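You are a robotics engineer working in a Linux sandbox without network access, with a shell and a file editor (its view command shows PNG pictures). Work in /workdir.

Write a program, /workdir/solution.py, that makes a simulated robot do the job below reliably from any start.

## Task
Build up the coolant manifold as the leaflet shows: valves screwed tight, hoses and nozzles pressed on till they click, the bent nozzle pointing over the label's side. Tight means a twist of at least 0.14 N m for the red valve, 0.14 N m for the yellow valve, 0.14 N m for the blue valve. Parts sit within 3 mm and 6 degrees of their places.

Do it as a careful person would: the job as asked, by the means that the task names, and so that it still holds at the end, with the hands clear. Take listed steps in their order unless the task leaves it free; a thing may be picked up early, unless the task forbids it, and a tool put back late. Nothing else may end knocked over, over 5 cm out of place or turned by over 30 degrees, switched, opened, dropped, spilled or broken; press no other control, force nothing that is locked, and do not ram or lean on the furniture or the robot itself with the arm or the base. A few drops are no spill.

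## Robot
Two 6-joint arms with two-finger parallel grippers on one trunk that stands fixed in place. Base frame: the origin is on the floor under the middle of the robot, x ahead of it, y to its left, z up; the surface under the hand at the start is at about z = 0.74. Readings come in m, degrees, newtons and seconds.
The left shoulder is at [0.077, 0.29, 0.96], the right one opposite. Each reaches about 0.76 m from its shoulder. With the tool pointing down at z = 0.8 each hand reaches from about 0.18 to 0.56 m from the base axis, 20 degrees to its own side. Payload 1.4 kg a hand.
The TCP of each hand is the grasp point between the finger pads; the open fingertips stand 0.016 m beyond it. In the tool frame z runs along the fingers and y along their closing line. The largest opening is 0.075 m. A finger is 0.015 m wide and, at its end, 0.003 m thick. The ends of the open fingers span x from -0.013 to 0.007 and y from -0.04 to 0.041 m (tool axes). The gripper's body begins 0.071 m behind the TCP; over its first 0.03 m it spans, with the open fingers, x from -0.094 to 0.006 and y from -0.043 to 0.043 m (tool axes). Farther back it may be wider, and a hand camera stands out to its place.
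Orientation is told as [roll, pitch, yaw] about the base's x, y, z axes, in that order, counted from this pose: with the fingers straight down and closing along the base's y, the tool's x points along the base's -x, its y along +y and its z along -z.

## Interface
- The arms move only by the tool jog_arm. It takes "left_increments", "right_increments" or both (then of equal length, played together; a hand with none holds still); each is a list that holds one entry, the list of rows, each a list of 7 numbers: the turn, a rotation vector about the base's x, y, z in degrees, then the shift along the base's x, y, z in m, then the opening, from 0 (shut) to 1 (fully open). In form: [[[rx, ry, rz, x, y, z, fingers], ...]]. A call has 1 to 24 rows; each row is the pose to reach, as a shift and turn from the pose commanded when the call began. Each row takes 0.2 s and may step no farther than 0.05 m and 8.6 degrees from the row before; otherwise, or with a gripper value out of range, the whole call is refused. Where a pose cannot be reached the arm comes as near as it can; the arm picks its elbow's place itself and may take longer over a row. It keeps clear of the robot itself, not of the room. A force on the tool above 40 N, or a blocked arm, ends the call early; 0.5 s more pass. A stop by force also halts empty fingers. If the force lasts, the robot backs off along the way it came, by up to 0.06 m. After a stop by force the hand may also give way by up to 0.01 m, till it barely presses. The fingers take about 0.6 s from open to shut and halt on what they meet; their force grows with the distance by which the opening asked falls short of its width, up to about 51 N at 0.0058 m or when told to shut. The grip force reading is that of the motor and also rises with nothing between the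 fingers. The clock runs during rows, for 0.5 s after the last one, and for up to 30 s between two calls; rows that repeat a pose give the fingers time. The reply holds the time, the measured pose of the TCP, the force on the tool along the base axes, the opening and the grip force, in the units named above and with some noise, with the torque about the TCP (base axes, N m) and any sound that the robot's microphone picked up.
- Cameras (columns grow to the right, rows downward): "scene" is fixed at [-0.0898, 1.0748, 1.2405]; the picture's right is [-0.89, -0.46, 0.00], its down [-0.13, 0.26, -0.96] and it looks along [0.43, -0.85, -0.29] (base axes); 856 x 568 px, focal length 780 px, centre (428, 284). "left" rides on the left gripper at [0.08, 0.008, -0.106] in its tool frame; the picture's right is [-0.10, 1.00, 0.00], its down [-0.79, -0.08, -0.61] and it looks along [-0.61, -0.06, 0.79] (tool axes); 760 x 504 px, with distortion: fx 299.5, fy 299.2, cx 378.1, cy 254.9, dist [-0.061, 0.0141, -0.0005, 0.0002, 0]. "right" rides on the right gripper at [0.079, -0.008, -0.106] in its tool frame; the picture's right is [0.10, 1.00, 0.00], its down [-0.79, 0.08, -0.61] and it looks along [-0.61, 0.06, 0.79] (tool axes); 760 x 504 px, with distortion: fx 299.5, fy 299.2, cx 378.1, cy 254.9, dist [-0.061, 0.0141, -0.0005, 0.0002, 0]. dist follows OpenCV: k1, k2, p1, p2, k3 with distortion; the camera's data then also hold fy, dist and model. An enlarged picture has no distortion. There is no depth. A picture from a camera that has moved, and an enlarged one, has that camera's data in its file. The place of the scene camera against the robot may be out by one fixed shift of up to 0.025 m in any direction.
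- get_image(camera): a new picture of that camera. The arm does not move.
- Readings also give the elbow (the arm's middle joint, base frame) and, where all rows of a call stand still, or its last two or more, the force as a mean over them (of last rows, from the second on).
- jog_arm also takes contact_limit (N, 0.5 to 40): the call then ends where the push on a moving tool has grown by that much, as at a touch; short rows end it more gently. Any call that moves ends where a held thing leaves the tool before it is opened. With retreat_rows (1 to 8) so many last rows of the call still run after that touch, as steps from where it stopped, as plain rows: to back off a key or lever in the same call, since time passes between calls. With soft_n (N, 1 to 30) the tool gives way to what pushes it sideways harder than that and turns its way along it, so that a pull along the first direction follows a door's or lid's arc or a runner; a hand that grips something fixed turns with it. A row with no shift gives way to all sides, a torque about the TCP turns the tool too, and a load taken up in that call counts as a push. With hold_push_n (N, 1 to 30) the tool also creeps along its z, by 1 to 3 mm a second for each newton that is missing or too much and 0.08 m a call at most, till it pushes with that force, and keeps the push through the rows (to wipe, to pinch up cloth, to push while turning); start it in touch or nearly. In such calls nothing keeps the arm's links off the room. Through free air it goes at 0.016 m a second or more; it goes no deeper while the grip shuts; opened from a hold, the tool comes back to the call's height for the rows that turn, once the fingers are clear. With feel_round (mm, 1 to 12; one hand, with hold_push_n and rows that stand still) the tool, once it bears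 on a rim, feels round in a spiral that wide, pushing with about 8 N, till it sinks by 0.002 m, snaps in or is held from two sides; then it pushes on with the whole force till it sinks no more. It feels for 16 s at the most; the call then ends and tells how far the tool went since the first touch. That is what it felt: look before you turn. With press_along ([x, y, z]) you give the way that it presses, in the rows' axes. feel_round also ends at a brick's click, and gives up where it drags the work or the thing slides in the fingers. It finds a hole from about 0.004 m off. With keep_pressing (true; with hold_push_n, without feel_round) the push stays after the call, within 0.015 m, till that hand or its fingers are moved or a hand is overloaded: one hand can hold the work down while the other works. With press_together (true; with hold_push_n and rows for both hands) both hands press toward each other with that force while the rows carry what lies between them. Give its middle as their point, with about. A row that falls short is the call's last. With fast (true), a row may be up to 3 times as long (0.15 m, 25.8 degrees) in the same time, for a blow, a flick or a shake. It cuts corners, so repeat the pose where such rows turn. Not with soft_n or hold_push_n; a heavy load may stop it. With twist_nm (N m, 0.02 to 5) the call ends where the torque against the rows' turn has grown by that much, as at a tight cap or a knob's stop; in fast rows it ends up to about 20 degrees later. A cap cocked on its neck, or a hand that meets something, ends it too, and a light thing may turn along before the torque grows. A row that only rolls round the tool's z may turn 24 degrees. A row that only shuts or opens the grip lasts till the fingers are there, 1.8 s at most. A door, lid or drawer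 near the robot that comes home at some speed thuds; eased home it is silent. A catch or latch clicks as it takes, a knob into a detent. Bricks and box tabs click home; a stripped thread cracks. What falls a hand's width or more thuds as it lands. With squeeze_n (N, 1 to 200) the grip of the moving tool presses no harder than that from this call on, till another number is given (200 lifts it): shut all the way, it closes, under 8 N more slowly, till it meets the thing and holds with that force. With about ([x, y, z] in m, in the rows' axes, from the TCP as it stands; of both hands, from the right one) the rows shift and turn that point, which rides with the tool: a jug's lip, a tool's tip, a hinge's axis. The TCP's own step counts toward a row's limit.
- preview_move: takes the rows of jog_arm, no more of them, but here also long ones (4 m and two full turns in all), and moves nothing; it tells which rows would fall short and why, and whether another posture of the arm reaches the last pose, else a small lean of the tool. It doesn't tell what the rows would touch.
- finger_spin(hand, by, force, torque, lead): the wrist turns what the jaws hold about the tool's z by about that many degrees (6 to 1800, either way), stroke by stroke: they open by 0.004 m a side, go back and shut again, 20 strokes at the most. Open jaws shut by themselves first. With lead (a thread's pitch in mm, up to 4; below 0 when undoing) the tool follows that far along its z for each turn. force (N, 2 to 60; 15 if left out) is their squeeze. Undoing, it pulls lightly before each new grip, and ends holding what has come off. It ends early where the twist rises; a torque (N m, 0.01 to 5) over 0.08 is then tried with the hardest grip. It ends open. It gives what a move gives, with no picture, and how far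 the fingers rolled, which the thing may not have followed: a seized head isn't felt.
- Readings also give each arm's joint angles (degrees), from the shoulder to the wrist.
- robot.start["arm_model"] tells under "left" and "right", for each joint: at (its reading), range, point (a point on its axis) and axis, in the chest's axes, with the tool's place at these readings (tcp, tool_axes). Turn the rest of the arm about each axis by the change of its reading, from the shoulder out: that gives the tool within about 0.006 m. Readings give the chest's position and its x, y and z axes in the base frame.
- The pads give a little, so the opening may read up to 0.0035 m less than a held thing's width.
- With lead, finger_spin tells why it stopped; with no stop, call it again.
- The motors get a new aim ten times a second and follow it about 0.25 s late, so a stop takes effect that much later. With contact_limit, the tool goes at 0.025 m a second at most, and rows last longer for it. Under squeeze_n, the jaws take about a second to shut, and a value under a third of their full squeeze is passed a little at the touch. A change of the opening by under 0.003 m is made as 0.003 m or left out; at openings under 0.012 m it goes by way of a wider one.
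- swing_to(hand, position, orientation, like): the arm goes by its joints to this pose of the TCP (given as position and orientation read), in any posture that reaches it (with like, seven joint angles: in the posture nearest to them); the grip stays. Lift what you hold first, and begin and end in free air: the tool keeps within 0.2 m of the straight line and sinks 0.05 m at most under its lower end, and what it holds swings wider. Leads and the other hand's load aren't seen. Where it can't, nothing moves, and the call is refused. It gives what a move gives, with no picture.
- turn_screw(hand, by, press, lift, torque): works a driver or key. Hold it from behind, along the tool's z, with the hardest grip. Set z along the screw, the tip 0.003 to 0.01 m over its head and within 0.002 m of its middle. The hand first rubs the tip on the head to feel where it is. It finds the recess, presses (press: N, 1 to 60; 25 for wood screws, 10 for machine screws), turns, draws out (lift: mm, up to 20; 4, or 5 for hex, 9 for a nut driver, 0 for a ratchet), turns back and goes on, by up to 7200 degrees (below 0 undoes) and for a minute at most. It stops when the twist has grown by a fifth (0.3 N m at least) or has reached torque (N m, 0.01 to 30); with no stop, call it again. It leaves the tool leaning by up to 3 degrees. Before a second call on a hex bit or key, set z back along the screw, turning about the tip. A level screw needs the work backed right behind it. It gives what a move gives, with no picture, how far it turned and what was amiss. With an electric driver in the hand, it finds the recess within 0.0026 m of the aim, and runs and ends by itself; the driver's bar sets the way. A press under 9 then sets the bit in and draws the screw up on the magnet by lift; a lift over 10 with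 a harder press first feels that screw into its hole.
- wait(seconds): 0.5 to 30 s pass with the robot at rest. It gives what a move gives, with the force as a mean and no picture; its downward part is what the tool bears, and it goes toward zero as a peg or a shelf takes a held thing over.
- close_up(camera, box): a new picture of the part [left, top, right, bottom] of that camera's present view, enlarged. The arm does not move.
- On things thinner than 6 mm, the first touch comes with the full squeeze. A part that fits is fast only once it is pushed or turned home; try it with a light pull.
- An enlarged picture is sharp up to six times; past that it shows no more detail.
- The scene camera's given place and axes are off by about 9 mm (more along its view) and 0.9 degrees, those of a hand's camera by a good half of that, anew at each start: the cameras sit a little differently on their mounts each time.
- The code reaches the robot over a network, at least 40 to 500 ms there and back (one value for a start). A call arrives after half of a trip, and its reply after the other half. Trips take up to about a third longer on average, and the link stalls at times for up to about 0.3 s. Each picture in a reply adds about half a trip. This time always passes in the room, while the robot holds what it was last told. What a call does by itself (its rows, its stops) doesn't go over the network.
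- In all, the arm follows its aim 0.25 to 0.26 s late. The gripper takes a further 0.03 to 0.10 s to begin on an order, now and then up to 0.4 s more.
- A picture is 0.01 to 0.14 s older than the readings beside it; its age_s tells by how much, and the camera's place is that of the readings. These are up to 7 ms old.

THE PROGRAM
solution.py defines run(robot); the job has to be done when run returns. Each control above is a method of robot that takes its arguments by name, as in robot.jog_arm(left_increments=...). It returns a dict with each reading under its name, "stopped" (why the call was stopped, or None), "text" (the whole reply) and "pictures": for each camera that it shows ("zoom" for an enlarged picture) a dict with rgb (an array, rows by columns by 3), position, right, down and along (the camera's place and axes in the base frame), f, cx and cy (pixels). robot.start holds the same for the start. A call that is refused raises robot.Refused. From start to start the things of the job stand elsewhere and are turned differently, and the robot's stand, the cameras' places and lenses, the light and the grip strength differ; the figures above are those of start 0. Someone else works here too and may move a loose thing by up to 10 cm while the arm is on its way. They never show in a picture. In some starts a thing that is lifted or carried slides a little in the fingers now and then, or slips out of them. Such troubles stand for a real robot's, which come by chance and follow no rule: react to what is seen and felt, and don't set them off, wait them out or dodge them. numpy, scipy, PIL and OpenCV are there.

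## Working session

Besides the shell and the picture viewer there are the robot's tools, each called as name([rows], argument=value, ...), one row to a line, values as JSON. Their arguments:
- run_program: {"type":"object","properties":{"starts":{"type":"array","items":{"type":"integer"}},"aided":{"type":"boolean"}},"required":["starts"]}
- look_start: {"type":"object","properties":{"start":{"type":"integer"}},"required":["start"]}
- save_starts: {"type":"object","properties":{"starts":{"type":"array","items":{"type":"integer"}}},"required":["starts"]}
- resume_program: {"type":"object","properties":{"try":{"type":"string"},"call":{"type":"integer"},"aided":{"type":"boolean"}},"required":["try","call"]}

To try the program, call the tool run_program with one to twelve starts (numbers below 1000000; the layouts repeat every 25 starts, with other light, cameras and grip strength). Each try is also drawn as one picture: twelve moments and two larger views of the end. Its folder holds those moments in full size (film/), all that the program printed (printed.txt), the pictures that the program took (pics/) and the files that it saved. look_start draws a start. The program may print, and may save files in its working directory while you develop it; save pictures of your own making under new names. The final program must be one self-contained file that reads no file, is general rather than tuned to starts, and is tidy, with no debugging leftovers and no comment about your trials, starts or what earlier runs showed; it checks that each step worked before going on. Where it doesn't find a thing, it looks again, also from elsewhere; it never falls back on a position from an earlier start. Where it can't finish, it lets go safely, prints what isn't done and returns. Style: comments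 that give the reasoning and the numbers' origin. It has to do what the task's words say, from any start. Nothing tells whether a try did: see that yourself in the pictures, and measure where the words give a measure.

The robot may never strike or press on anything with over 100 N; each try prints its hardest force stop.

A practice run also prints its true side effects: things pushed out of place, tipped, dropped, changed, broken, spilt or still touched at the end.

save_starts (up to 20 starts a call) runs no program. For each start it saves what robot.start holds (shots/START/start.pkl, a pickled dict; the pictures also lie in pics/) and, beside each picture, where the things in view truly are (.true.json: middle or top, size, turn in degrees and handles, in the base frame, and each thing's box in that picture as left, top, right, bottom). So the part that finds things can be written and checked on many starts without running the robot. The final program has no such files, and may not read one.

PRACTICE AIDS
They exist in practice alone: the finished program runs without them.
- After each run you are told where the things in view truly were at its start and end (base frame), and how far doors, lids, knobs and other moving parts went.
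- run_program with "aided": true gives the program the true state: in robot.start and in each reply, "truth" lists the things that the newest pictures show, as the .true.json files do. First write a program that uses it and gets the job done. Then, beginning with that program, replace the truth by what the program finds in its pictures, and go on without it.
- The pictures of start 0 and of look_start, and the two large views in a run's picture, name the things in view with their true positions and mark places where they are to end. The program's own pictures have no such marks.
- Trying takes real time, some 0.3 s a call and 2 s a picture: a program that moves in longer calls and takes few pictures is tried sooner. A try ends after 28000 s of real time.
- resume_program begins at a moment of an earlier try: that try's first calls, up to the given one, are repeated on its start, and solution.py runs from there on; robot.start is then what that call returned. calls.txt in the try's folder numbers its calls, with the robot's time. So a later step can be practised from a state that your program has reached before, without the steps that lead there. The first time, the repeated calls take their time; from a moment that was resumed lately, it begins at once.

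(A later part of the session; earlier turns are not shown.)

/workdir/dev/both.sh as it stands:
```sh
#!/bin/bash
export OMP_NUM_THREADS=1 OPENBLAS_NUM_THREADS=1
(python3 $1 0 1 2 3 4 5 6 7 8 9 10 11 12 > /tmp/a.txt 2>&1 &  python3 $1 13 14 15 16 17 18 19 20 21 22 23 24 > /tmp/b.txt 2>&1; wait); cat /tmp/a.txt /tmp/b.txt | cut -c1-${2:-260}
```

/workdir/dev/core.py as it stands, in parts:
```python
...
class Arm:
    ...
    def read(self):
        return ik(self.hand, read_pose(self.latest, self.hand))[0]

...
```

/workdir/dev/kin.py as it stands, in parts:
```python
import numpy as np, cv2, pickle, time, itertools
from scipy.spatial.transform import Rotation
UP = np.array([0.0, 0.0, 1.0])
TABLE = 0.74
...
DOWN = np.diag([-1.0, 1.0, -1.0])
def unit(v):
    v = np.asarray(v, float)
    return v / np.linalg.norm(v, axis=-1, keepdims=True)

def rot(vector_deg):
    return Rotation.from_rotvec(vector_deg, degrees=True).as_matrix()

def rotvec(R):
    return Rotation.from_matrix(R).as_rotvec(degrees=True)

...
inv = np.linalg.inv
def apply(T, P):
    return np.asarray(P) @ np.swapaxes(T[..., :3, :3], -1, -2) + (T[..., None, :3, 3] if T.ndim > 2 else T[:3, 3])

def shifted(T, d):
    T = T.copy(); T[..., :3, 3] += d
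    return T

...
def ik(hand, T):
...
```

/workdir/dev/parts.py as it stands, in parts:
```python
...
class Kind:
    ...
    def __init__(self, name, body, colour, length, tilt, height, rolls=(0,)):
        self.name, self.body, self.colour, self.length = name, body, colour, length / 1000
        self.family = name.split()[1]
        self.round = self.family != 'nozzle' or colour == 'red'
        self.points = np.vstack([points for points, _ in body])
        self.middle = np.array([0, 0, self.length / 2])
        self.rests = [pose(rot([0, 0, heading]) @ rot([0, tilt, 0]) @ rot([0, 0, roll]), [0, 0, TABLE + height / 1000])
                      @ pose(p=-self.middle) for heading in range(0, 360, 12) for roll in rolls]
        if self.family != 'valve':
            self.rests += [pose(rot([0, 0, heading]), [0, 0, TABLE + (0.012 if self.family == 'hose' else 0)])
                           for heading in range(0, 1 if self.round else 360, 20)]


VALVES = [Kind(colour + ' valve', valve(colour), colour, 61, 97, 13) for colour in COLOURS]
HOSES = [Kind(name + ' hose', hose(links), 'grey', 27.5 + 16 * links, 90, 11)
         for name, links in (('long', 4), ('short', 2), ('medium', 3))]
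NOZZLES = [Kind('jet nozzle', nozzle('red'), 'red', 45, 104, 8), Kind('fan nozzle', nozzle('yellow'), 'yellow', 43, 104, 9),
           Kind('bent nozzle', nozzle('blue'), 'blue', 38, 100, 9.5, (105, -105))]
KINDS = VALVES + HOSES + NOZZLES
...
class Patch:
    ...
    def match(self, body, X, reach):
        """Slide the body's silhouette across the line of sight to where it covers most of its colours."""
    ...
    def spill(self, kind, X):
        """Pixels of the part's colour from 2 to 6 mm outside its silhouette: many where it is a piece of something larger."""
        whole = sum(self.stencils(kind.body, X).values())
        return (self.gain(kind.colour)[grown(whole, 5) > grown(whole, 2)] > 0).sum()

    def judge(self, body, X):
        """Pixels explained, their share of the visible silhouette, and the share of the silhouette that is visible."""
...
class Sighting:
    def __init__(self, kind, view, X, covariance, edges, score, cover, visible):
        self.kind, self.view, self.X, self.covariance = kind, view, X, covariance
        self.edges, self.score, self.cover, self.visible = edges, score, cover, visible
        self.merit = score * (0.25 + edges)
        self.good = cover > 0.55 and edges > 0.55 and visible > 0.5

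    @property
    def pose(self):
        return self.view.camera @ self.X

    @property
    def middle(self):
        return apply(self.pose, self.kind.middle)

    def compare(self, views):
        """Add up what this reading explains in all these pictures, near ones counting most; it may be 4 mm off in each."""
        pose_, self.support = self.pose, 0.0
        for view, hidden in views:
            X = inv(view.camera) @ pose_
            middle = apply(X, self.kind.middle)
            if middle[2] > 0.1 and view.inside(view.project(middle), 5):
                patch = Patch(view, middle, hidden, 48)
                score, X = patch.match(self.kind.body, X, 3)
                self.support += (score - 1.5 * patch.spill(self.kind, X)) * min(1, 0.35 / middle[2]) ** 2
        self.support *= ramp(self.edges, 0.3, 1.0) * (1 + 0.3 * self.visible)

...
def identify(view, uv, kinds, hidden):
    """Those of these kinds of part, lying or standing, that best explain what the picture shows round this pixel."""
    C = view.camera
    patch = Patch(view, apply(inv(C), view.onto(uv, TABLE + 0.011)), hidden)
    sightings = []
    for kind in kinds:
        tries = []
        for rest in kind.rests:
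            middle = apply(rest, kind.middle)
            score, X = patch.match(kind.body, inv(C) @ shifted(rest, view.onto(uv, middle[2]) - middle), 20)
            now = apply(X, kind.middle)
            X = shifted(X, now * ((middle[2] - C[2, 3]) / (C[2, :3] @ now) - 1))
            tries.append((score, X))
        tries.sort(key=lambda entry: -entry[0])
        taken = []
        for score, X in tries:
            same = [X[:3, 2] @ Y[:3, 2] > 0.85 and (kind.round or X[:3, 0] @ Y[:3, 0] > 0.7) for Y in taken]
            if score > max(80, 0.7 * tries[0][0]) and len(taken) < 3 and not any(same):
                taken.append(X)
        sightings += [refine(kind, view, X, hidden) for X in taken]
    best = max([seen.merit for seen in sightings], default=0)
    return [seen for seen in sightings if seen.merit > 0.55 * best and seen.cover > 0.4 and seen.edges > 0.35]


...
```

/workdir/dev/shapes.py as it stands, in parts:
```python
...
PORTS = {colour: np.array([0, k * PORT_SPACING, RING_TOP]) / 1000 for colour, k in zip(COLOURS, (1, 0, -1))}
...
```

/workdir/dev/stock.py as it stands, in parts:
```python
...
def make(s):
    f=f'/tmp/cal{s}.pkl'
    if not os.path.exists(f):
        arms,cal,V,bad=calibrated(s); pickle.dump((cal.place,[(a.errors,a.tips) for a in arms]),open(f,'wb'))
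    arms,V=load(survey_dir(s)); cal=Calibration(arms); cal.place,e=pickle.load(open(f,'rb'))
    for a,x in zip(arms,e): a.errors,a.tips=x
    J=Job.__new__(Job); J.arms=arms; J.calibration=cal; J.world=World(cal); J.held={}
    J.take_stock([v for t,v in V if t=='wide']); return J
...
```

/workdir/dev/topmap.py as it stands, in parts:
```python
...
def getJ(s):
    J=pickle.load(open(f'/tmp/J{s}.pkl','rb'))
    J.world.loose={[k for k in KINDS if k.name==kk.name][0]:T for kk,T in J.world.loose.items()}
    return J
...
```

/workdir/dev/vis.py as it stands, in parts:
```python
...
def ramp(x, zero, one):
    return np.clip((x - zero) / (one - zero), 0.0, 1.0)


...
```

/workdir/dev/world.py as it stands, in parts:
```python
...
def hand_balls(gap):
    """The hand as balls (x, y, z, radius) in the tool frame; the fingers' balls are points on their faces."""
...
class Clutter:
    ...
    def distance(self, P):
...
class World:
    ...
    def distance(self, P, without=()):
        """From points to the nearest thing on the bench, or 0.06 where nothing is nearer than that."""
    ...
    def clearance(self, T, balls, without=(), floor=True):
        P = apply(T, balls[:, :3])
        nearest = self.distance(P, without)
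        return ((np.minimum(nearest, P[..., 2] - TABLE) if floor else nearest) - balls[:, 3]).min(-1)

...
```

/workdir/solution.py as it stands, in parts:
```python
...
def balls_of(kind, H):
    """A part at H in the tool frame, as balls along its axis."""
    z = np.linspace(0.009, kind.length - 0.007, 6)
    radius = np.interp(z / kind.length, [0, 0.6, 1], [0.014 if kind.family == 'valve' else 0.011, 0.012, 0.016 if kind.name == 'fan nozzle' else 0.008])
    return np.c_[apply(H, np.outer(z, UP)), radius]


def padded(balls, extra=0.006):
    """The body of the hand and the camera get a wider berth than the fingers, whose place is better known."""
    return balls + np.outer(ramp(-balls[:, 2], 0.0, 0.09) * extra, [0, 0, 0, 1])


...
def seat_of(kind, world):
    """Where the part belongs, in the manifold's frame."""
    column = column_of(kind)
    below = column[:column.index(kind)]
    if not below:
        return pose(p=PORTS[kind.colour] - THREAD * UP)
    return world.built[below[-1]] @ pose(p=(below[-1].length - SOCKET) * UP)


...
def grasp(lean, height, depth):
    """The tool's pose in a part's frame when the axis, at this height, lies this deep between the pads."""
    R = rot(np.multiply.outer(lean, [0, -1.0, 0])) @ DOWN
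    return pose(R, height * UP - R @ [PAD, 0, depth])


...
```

```bash
cd /workdir/dev; mkdir -p old; cp plan.py job.py hands.py core.py parts.py world.py old/; python3 - <<'E'
s=open('parts.py').read()
s=s.replace('''        pose_, self.support = self.pose, 0.0
''','''        pose_, total, weights = self.pose, 0.0, 1.0
''')
s=s.replace('''                self.support += (score - 1.5 * patch.spill(self.kind, X)) * min(1, 0.35 / middle[2]) ** 2
        self.support *= ramp(self.edges, 0.3, 1.0) * (1 + 0.3 * self.visible)''','''                weight = min(1, 0.35 / middle[2]) ** 2
                total += weight * (score - 1.5 * patch.spill(self.kind, X))
                weights += weight * patch.judge(self.kind.body, X)[2]
        self.support = total / weights * ramp(self.edges, 0.3, 1.0) * (1 + 0.3 * self.visible)''')
s=s.replace('''        self.rests = [pose(rot([0, 0, heading]) @ rot([0, tilt, 0]) @ rot([0, 0, roll]), [0, 0, TABLE + height / 1000])''','''        self.tilt, self.rolls = tilt, rolls
        self.rests = [pose(rot([0, 0, heading]) @ rot([0, tilt, 0]) @ rot([0, 0, roll]), [0, 0, TABLE + height / 1000])''')
open('parts.py','w').write(s)
E
cat > plan.py <<'E'
from world import *
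#BEGIN
THREAD, SOCKET, PITCH = 0.009, 0.0122, 0.0015
COLUMNS = [list(column) for column in zip(VALVES, HOSES, NOZZLES)]
PAD = -0.003
TIP_CORNERS = np.array([[x, side, 0.016] for x in (-0.011, 0.006) for side in (-1, 1)])
HOLDS = {'valve': (36, 17), 'hose': (20.5, 36.5, 8, 52.5, 68.5), 'nozzle': (8.5,)}


def column_of(kind):
    return next(column for column in COLUMNS if kind in column)


def seat_of(kind):
    """Where the part belongs, in the manifold's frame."""
    column = column_of(kind)
    below = column[:column.index(kind)]
    return pose(p=PORTS[column[0].colour] + (sum(part.length - SOCKET for part in below) - THREAD) * UP)


def grid(*ranges):
    return [axis.ravel().astype(float) for axis in np.meshgrid(*ranges, indexing='ij')]


def turned(axis, degrees):
    return rot(np.multiply.outer(degrees, axis))


def about_z(degrees):
    return pose(turned(UP, degrees))


def grasp(heading, lean, height, depth=0.005):
    """The tool's pose in a part's frame when the axis, at this height, lies this deep between the pads."""
    R = turned(UP, heading) @ turned([0, -1.0, 0], lean) @ DOWN
    return pose(R, np.multiply.outer(height, UP) - R @ [PAD, 0, depth])


def balls_of(kind, H):
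    """A part at H in the tool frame, as balls along its axis."""
    z = np.linspace(0.009, kind.length - 0.007, 6)
    radius = np.interp(z / kind.length, [0, 0.6, 1], [0.014 if kind.family == 'valve' else 0.011, 0.012, 0.008 if kind.round else 0.018])
    return np.c_[apply(H, np.outer(z, UP)), radius]


def padded(balls, extra=0.006):
    """The body of the hand and the camera get a wider berth than the fingers, whose place is better known."""
    return balls + np.outer(ramp(-balls[:, 2], 0.0, 0.09) * extra, [0, 0, 0, 1])


def lowest_corner(tool, gap):
    """The height of the fingertips' lowest corner, with the pads this far apart (the tips are 3.3 mm thick)."""
    half = np.broadcast_to(gap / 2 + 0.0033, tool.shape[:-2])
    corners = TIP_CORNERS * np.stack([np.ones_like(half), half, np.ones_like(half)], -1)[..., None, :]
    return tool[..., 2, 3] + np.einsum('...ij,...j->...i', corners, tool[..., 2, :3]).min(-1)


def way_in(tool):
    """The way to come in between the fingers: as near to the vertical as the plane midway between them allows."""
    closing = tool[..., :3, 1]
    return unit(UP - closing * closing[..., 2:])


def pinches(kind, G):
    """Whether a finger would meet the fan's blade or the bent nozzle's spout before it meets the socket."""
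    if kind.round:
        return np.zeros(len(G), bool)
    points = ([[x, s * y, z] for x in (-3, 3) for s in (-1, 1) for y, z in ((11.5, 32), (13.5, 36), (16, 40), (15.6, 43))]
              if kind.colour == 'yellow' else [[-x, y, z] for x in (12, 17, 21.7) for y in (-4, 4) for z in (26, 33)])
    P = apply(inv(G), np.array(points) / 1000) * 1000
    covered = (P[..., 2] < 17) & (P[..., 0] < 7) & (P[..., 0] > -12 - (16 - P[..., 2]) * 83 / 87)
    return (covered & (np.abs(P[..., 1]) > 10.7)).any(1)


class Choice:
    """A grasp G (the tool in the part's frame) by an arm; the fingers come in at gap and stop at width."""

    def __init__(self, cost, arm, G, gap, width):
        self.cost, self.arm, self.G, self.gap, self.width = cost, arm, G, gap, width


def cheapest(choices):
    return min((choice for choice in choices if choice), key=lambda choice: choice.cost, default=None)


class Grasps:
    """Ways to take a part at pose T. The fingers close across its axis or, on a short lying part, end to end."""

    def __init__(self, kind, T):
        self.kind, self.T = kind, T
        down = -T[2, :3]
        foot = apply(T, kind.points)[:, 2].min()
        self.floor = TABLE if foot > TABLE + 0.005 else 0.3 * TABLE + 0.7 * foot
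        heights = [h / 1000 for h in HOLDS[kind.family] if h < kind.length * 1000 - 15]
        below = np.degrees(np.arctan2(down[1], down[0]))
        if abs(down[2]) < 0.7:
            tilt, flip, lean, height = grid(np.arange(-42, 43, 6), (0, 1), np.arange(45, 156, 5), heights)
            heading, lean = below + tilt + 180 * flip, lean * (1 - 2 * flip)
        else:
            heading, lean, height = grid(np.arange(0, 360, 10), np.arange(-20, 71, 5), heights)
        G = grasp(heading, lean, height, 0.004)
        width = np.where((kind.family == 'valve') & (height < 0.024), 0.0278, 0.022)
        if abs(down[2]) < 0.7 and kind.length < 0.065:
            roll, skew, slope, flip = grid(np.arange(-50, 51, 5), (-10, 0, 10), (-10, 0, 10), (-90, 90))
            R = turned(UP, below + roll) @ rot([0, -90, 0]) @ DOWN @ turned(UP, flip + skew) @ turned([1.0, 0, 0], slope)
            G = np.concatenate([G, pose(R, kind.middle - R @ [0.0, 0, 0.004])])
            width, lean, height = (np.r_[old, np.full(len(R), new)] for old, new in ((width, kind.length), (lean, np.nan), (height, kind.length / 2)))
        # Back off along the fingers till their tips, once shut, just clear the bench.
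        tool = T @ G
        back = np.maximum(0, (self.floor + 0.0008 - lowest_corner(tool, width)) / np.maximum(-tool[:, 2, 2], 0.05))
        G[:, :3, 3] -= G[:, :3, 2] * back[:, None]
        sine, cosine = np.abs(np.sin(np.radians(lean))), np.abs(np.cos(np.radians(lean)))
        overlap = np.where(np.isnan(lean), 0.014 - back, (0.012 - back) * sine + 0.008 * cosine)
        keep = (overlap > 0.001) & (tool[:, 2, 2] < -0.3) & (np.isnan(lean) | ~pinches(kind, G))
        self.G, self.lean, self.height, self.width = G[keep], lean[keep], height[keep], width[keep]
        slant = np.degrees(np.arcsin(np.abs(tool[keep, 2, 1]))) * (abs(down[2]) < 0.7)
        self.cost = 0.008 * slant ** 2 + 8 * ramp(overlap[keep], 0.007, 0.001) ** 2 + 8 * np.isnan(self.lean)

    def best(self, world, arm, extra=0.0, without=()):
        """The cheapest of these grasps for this arm, or None. Cost: each term is some 10 where it gets risky."""
        tool = self.T @ self.G
        margin = np.minimum(arm.ik(tool)[1], arm.ik(shifted(tool, 0.045 * UP))[1])
        cost = np.where(margin > 1.5, self.cost + extra + 12 * ramp(margin, 14, 1.5) ** 2, np.inf)
        order, best = np.argsort(cost)[:np.isfinite(cost).sum()], None
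        for batch in np.array_split(order, 1 + len(order) // 60):
            if not len(batch) or best and cost[batch[0]] > best.cost:
                break
            for width, (play, penalty) in itertools.product(set(self.width[batch]), ((0.014, 0.0), (0.008, 4.0))):
                pick, gap = batch[self.width[batch] == width], min(0.075, width + play)
                balls, way = padded(hand_balls(gap)), way_in(tool[pick])
                sunk = np.maximum(0, self.floor - lowest_corner(tool[pick], gap))
                at = shifted(tool[pick], way * (sunk / way[:, 2])[:, None])
                room = np.minimum(*(world.clearance(P, balls, [self.kind, *without], floor=False) for P in (at, shifted(at, 0.02 * way))))
                low = (apply(at, balls[:, :3])[..., 2] - balls[:, 3] - self.floor).min(-1)
                total = np.where((room > 0) & (low > -0.002), cost[pick] + penalty + 15 * ramp(room, 0.007, 0.0) ** 2, np.inf)
                if np.isfinite(total.min()):
                    best = cheapest([best, Choice(total.min(), arm, self.G[pick[total.argmin()]], gap, width)])
        return best


def fitting(world, arm, kind, G):
    """For parts held by the grasps G: the cost of this arm's best way to put them on their seat, and their turn then."""
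    seat = world.manifold @ seat_of(kind)
    turns = np.arange(0, 360, 10.0)
    tool = (seat @ about_z(turns))[None] @ G[:, None]
    q, margin = arm.ik(np.stack([tool, shifted(tool, 0.04 * UP)]))
    margin = margin.min(0)
    cost = np.where(margin > 3, 12 * ramp(margin, 18, 3) ** 2 + 0.05 * np.abs(q[0, ..., 4]) + 0.02 * np.abs(q[0, ..., 5]), np.inf)
    if not kind.round:
        cost += 0.02 * np.abs(off_turn(kind, turns))
    ok = np.isfinite(cost)
    room = world.clearance(tool[ok], padded(hand_balls(0.036)), column_of(kind))
    cost[ok] += np.where(room > 0.002, 15 * ramp(room, 0.015, 0.002) ** 2, np.inf)
    return cost.min(1), turns[cost.argmin(1)]


def off_turn(kind, turn):
    """How far a nozzle is turned from where it should point; the fan looks the same after half a turn."""
    period = 180 if kind.colour == 'yellow' else 360
    return (turn + period / 2) % period - period / 2


LEANS = np.arange(15, 86, 5.0)


def lean_costs(world, arm, kind, height):
    """The cost of fitting, for each of LEANS. Small leans press best; beyond 85 degrees the camera meets the bench."""
    return fitting(world, arm, kind, grasp(0 * LEANS, LEANS, height + 0 * LEANS))[0] + 0.15 * np.abs(LEANS - 45)


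def unlike(tool, near):
    return 0.0 if near is None else 0.15 * np.linalg.norm(rotvec(tool[:, :3, :3] @ near[:3, :3].T), axis=1)


def plan_any(world, arms, kind, near=None):
    """The safest way to take the part at all."""
    grasps = Grasps(kind, world.loose[kind])
    extra = 60 * np.abs(grasps.height - 0.45 * kind.length) + unlike(grasps.T @ grasps.G, near)
    return cheapest(grasps.best(world, arm, extra) for arm in arms)


def plan_direct(world, arms, kind, near=None):
    """The best way to take the part so that the same hand can fit it, with its camera on the socket's side."""
    grasps, choices = Grasps(kind, world.loose[kind]), []
    for arm in arms:
        extra = np.full(len(grasps.G), np.inf)
        for height in set(grasps.height[grasps.lean > 0]):
            if kind.family != 'valve' or height > 0.024:
                costs = lean_costs(world, arm, kind, height) + 150 * abs(height - HOLDS[kind.family][0] / 1000)
                for lean, cost in zip(LEANS, costs):
                    extra[(grasps.lean == lean) & (grasps.height == height)] = cost
        choices.append(grasps.best(world, arm, extra + grasps.cost + unlike(grasps.T @ grasps.G, near)))
    return cheapest(choices)


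def plan_laying(world, arms, arm, kind, H):
    """Where to lay a part that this arm holds at H, so that it can then be taken for fitting: its pose, or None."""
    x, y, heading = grid(np.arange(0.27, 0.44, 0.03), np.arange(-0.36, 0.37, 0.04), np.arange(0, 360, 15))
    lying = pose(turned(UP, heading) @ rot([0, kind.tilt, 0]), np.c_[x, y, np.full_like(x, TABLE + 0.011)]) @ pose(p=-kind.middle)
    height, later = HOLDS[kind.family][0] / 1000, np.full(len(x), 60.0)
    for other in arms:
        for lean, cost in zip(LEANS, lean_costs(world, other, kind, height)):
            if lean > kind.tilt - 42 and np.isfinite(cost):
                tool = lying @ grasp(0, lean, height)
                margin = np.minimum(other.ik(tool)[1], other.ik(shifted(tool, 0.045 * UP))[1])
                later = np.minimum(later, cost + 40 * ramp(margin, 25, 0) ** 2)
    room = world.distance(apply(lying, np.outer(np.linspace(0, kind.length, 4), UP)), [kind]).min(1)
    ports = np.linalg.norm(lying[:, None, :2, 3] - apply(world.manifold, list(PORTS.values()))[:, :2], axis=2).min(1)
    later += np.where(room > 0.025, 15 * ramp(room, 0.07, 0.025) + 8 * ramp(ports, 0.18, 0.1), np.inf)
    later += 10 * np.linalg.norm(lying[:, :2, 3] - arm.tool[:2, 3], axis=1)
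    # Of the rolls about its axis, those that leave the fingers level and upright; a nozzle rocks back from 30 degrees.
    rolls = np.arange(0, 360, 15.0)
    rests = np.array(kind.rolls if kind.colour == 'blue' else (0, 180))
    rock = 0 * rolls if kind.round else np.abs((rolls[:, None] - rests + 180) % 360 - 180).min(1)
    T = lying[:, None] @ about_z(rolls)
    tool = T @ inv(H)
    drop = np.maximum(TABLE - apply(T[0], kind.points)[..., 2].min(1), TABLE - lowest_corner(tool[0], arm.gap + 0.008))
    fall = apply(T[0], kind.points)[..., 2].min(1) + drop - TABLE
    T, tool = shifted(T, np.outer(drop, UP)), shifted(tool, np.outer(drop, UP))
    margin = np.minimum(arm.ik(tool)[1], arm.ik(shifted(tool, 0.045 * UP))[1])
    cost = later[:, None] + 0.01 * rock ** 2 + 1500 * fall + 20 * (1 + tool[..., 2, 2]) + 12 * ramp(margin, 14, 3) ** 2
    cost[(margin < 3) | (tool[..., 2, 2] > -0.5)] = np.inf
    order = np.argsort(cost, axis=None)[:min(600, np.isfinite(cost).sum())]
    T, tool, cost = T.reshape(-1, 4, 4)[order], tool.reshape(-1, 4, 4)[order], cost.ravel()[order]
    clear = world.clearance(tool, padded(hand_balls(min(0.075, arm.gap + 0.02))), [kind], floor=False) > 0.008
    for candidate in T[clear][:40:4]:
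        if plan_direct(world.supposing(loose={kind: candidate}), arms, kind):
            return candidate
    return T[clear][0] if clear.any() else None


def turning(world, arm, kind, T, height, gap):
    """For grasps from above on a standing part: leans, headings, and which of them this arm has room for."""
    leans, headings = np.arange(5, 61, 5.0), np.arange(-180, 181, 5.0)
    lean, heading = grid(leans, headings)
    tool = pose(p=T[:3, 3]) @ grasp(heading, lean, height + 0 * lean)
    q, margin = arm.ik(tool)
    ok = (margin > 7) & (np.abs(q[:, 4]) < 60)
    ok[ok] = world.clearance(tool[ok], padded(hand_balls(gap)), column_of(kind)) > 0.004
    return leans, headings, ok.reshape(len(leans), -1), q.reshape(len(leans), -1, 6)


def runs_of(row):
    """The first and last index of each unbroken run of true values."""
    return np.flatnonzero(np.diff(np.r_[0, row, 0])).reshape(-1, 2) - [0, 1]
E
python3 - <<'E'
s=open('/workdir/dev/world.py').read()
s=s.replace('''    @property
    def manifold(self):
        return self.calibration.manifold
''','''    @property
    def manifold(self):
        return self.calibration.manifold

    def supposing(self, loose=(), built=()):
        """The same world with some parts put elsewhere or fitted."""
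        other = copy.copy(self)
        other.built = {**self.built, **dict(built)}
        other.loose = {kind: T for kind, T in {**self.loose, **dict(loose)}.items() if kind not in other.built}
        return other
''')
open('/workdir/dev/world.py','w').write(s)
s=open('/workdir/dev/kin.py').read()
s=s.replace("import numpy as np, cv2, pickle, time, itertools","import numpy as np, cv2, pickle, time, itertools, copy")
open('/workdir/dev/kin.py','w').write(s)
E
./both.sh stock.py | grep -v "missing \[\] \[\]"
cat > /tmp/t4.py <<'E'
import sys; sys.path.insert(0,'/workdir/dev')
from topmap import *
def desc(c,T):
    if not c: return '--'
    t=T@c.G; return '%s%.0f(w%.0f,s%.0f)'%(c.arm.hand[0],c.cost,c.width*1000,np.degrees(np.arcsin(abs(t[2,1]))))
for s in sys.argv[1:]:
    J=getJ(int(s)); out=[]; t0=time.time()
    for n,k in enumerate(KINDS):
        T=J.world.loose[k]; W=J.world.supposing(built={b:seat_of(b) for b in KINDS[:n]})
        d=plan_direct(W,J.arms,k); o=k.name[:3]+k.family[0]+':'
        if d and d.cost<30: o+='D%.0f'%d.cost
        else:
            a,b=plan_any(J.world,J.arms,k),plan_any(W,J.arms,k)
            o+='ok' if b and b.cost<8 else desc(a,T)+'>'+desc(b,T)
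        out.append(o)
    print(s,' '.join(out),'%.0fs'%(time.time()-t0),flush=True)
E
./both.sh /tmp/t4.py 300
```

```text
layout 5 15s missing [] [('fan nozzle', [-9.0, 8.0, 1.0], 105, 104)]
layout 10 17s missing [] [('jet nozzle', [-263.0, 610.0, -2.0], 105, 104)]
layout 15 19s missing [] [('bent nozzle', [-9.0, 0.0, 1.0], 99, 100)]
layout 17 18s missing [] [('medium hose', [6.0, -3.0, -3.0], 95, 103), ('bent nozzle', [0.0, -9.0, 3.0], 99, 100)]
layout 18 21s missing [] [('yellow valve', [9.0, -7.0, -3.0], 96, 80)]
layout 19 19s missing [] [('fan nozzle', [-12.0, 1.0, 0.0], 103, 104)]
0 redv:ok yelv:D4 bluv:ok lonh:D2 shoh:D3 medh:D12 jetn:ok fann:ok benn:ok 3s
1 redv:D3 yelv:ok bluv:D4 lonh:D3 shoh:ok medh:ok jetn:D4 fann:ok benn:r12(w22,s35)>r9(w22,s30) 2s
2 redv:ok yelv:D17 bluv:D3 lonh:D2 shoh:D4 medh:r2(w22,s12)>r11(w22,s30) jetn:D3 fann:ok benn:ok 2s
3 redv:D25 yelv:D4 bluv:ok lonh:D3 shoh:D10 medh:D3 jetn:ok fann:ok benn:ok 2s
4 redv:ok yelv:ok bluv:D3 lonh:D3 shoh:D3 medh:ok jetn:D9 fann:ok benn:ok 3s
5 redv:ok yelv:D23 bluv:D19 lonh:D3 shoh:ok medh:ok jetn:ok fann:ok benn:ok 2s
6 redv:ok yelv:D29 bluv:D6 lonh:D3 shoh:ok medh:D4 jetn:ok fann:ok benn:l1(w22,s0)>r12(w38,s9) 3s
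7 redv:ok yelv:D8 bluv:r8(w28,s30)>r8(w28,s30) lonh:D2 shoh:D2 medh:ok jetn:l1(w22,s6)>l9(w45,s3) fann:ok benn:D8 3s
8 redv:ok yelv:ok bluv:D22 lonh:D3 shoh:ok medh:D20 jetn:D11 fann:r1(w22,s6)>r8(w43,s1) benn:D15 2s
9 redv:D4 yelv:ok bluv:ok lonh:D3 shoh:D3 medh:D2 jetn:r12(w22,s35)>r12(w22,s35) fann:D23 benn:D8 2s
10 redv:ok yelv:r8(w61,s2)>r8(w61,s2) bluv:ok lonh:D2 shoh:ok medh:D2 jetn:-->-- fann:ok benn:ok 5s
11 redv:ok yelv:ok bluv:ok lonh:D2 shoh:D1 medh:ok jetn:D6 fann:D9 benn:ok 2s
12 redv:D4 yelv:ok bluv:ok lonh:D2 shoh:l12(w60,s9)>l11(w60,s7) medh:ok jetn:ok fann:ok benn:D8 5s
13 redv:ok yelv:l9(w61,s6)>l9(w61,s6) bluv:ok lonh:D3 shoh:r10(w60,s10)>r10(w60,s10) medh:D29 jetn:ok fann:D23 benn:ok 5s
14 redv:ok yelv:ok bluv:D3 lonh:D2 shoh:D16 medh:ok jetn:ok fann:D24 benn:D21 2s
15 redv:D6 yelv:ok bluv:ok lonh:D2 shoh:ok medh:D1 jetn:D11 fann:ok benn:ok 2s
16 redv:ok yelv:ok bluv:D5 lonh:D3 shoh:D2 medh:ok jetn:D21 fann:ok benn:D7 2s
17 redv:ok yelv:ok bluv:ok lonh:D2 shoh:ok medh:ok jetn:ok fann:D9 benn:D9 2s
18 redv:ok yelv:ok bluv:D12 lonh:D2 shoh:ok medh:D10 jetn:ok fann:D8 benn:ok 3s
19 redv:D28 yelv:ok bluv:ok lonh:D3 shoh:D17 medh:ok jetn:D6 fann:-->-- benn:D7 2s
20 redv:l9(w61,s7)>l9(w61,s7) yelv:ok bluv:ok lonh:D3 shoh:D13 medh:ok jetn:D3 fann:D8 benn:D12 3s
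21 redv:ok yelv:ok bluv:D9 lonh:D2 shoh:ok medh:D26 jetn:ok fann:ok benn:ok 3s
22 redv:ok yelv:D7 bluv:ok lonh:D2 shoh:D6 medh:l5(w22,s0)>r9(w22,s24) jetn:D6 fann:ok benn:ok 4s
23 redv:D11 yelv:D17 bluv:D3 lonh:D5 shoh:D12 medh:ok jetn:r10(w22,s34)>r10(w22,s34) fann:D8 benn:D8 2s
24 redv:D14 yelv:D10 bluv:ok lonh:D3 shoh:D5 medh:D5 jetn:ok fann:ok benn:D11 2s
```

```bash
cd /workdir/dev; cat > /tmp/t3.py <<'E'
exec(open('/workdir/dev/stock.py').read().split("if __name__")[0])
import parts
old=Sighting.compare
def c(self,views):
    old(self,views)
    if self.kind.colour=='red': print(self.kind.name,self.middle*1000,np.round([self.cover,self.edges,self.visible,self.support],2).tolist())
Sighting.compare=c
J=make(10)
E
python3 /tmp/t3.py
```

```text
jet nozzle [527.9 120.6 748.5] [0.54, 0.65, 1.0, 178.1]
jet nozzle [480.9 391.1 745.4] [0.86, 0.42, 1.0, 38.65]
red valve [536.6 138.3 752.3] [0.69, 0.88, 1.0, 443.73]
jet nozzle [ 738.  -223.8  748.2] [0.75, 1.0, 1.0, -105.38]
red valve [537.3 137.2 752.5] [0.71, 0.89, 1.0, 446.78]
jet nozzle [ 738.5 -222.5  747.1] [0.77, 1.0, 1.0, -102.23]
jet nozzle [ 762.1 -226.2  750.3] [0.73, 0.82, 1.0, -99.07]
red valve [536.1 139.4 753.2] [0.65, 0.87, 1.0, 426.96]
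red valve [534.6 137.2 753.1] [0.6, 0.82, 1.0, 385.02]
jet nozzle [532.5 125.1 748. ] [0.69, 0.58, 1.0, 148.18]
```

```bash
cd /workdir/dev; python3 - <<'E'
s=open('parts.py').read()
s=s.replace("total += weight * (score - 1.5 * patch.spill(self.kind, X))","total += weight * max(0, score - 1.5 * patch.spill(self.kind, X))")
s=s.replace("ramp(self.edges, 0.3, 1.0) *","ramp(self.edges, 0.4, 1.0) *")
s=s.replace("seen.cover > 0.4 and seen.edges > 0.35]","seen.cover > 0.4 and seen.edges > 0.45]")
s=s.replace("score, X = patch.match(self.kind.body, X, 3)","score, X = patch.match(self.kind.body, X, 4)")
open('parts.py','w').write(s)
E
./both.sh stock.py | grep -v "missing \[\] \[\]"; grep -h "held thing\|heard" /workdir/runs/0[23]*/replies.txt | cut -c1-260 | sort | uniq -c | sort -rn | head; sed -n '/^### 147/,/^### 149/p' /workdir/runs/035_start2/replies.txt | cut -c1-200
```

```text
layout 5 16s missing [] [('fan nozzle', [-9.0, 8.0, 1.0], 105, 104)]
layout 6 16s missing [] [('long hose', [5.0, 7.0, -3.0], 1, 0)]
layout 17 18s missing [] [('medium hose', [6.0, -3.0, -3.0], 95, 103), ('bent nozzle', [0.0, -9.0, 3.0], 99, 100)]
layout 18 20s missing [] [('yellow valve', [9.0, -7.0, -3.0], 96, 80)]
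layout 19 17s missing [] [('fan nozzle', [-13.0, 1.0, 0.0], 103, 104)]
layout 24 17s missing [] [('bent nozzle', [4.0, 10.0, -0.0], 99, 100)]
      2 heard: snap
      1 stopped in row 6 (left hand): the held thing left the tool; the commanded pose is now the measured one
### 147 jog_arm {} 
 time: 327.5
left_position: [0.2742, 0.4494, 0.9981]
left_orientation: [-0.7, -8.5, 34.6]
left_force: [1.2, 0.0, 0.4]
left_mean force: [1.18, 0.55, 0.79]
left_torque: [0.03, -0.03, -0.02]
left_finger_gap: 0.0378
left_gripper_force: 0.1
left_joint angles: [-35.3, -0.5, 0.0, 100.2, 71.9, 89.1, -0.7]
left_elbow: [0.0743, 0.3098, 1.2241]
right_position: [0.4482, -0.2765, 0.7593]
right_orientation: [-2.0, 18.8, -48.5]
right_force: [-1.0, 0.2, 2.3]
right_mean force: [-1.57, 0.23, 1.71]
right_torque: [0.01, -0.02, -0.02]
right_finger_gap: 0.0216
right_gripper_force: 58.0
right_joint angles: [-5.5, 61.3, 0.0, 69.0, 65.0, 78.9, 41.1]
right_elbow: [0.3099, -0.3241, 1.0869]
right joints allow a turn about the tool's z of: [70.0, -160.0]
chest position: [-0.0, 0.0001, 0.96]
chest axes: [[1.0, 0.0, 0.0], [0.0, 1.0, 0.0], [0.0, 0.0, 1.0]]
### 148 jog_arm {} 
 time: 330.1
left_position: [0.274, 0.4493, 0.998]
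left_orientation: [-0.8, -8.5, 34.7]
left_force: [1.5, 1.0, 0.3]
left_mean force: [0.99, 0.53, 0.14]
left_torque: [-0.03, -0.02, -0.04]
left_finger_gap: 0.0378
left_gripper_force: 0.0
left_joint angles: [-35.3, -0.6, 0.0, 100.2, 71.9, 89.2, -0.7]
left_elbow: [0.0743, 0.3098, 1.2241]
right_position: [0.4506, -0.2771, 0.8218]
right_orientation: [-1.8, 18.2, -48.3]
right_force: [-0.7, -0.4, -0.9]
right_mean force: [-0.13, -0.26, -1.07]
right_torque: [-0.01, 0.01, -0.02]
right_finger_gap: 0.0213
right_gripper_force: 58.0
right_joint angles: [-5.4, 55.1, 0.0, 65.5, 74.1, 79.1, 41.1]
right_elbow: [0.2961, -0.3219, 1.111]
right joints allow a turn about the tool's z of: [70.0, -160.0]
chest position: [-0.0, 0.0001, 0.96]
chest axes: [[1.0, 0.0, 0.0], [0.0, 1.0, 0.0], [0.0, 0.0, 1.0]]
### 149 close_up {'camera': 'right', 'box': [248, 178, 486, 336]} 
```

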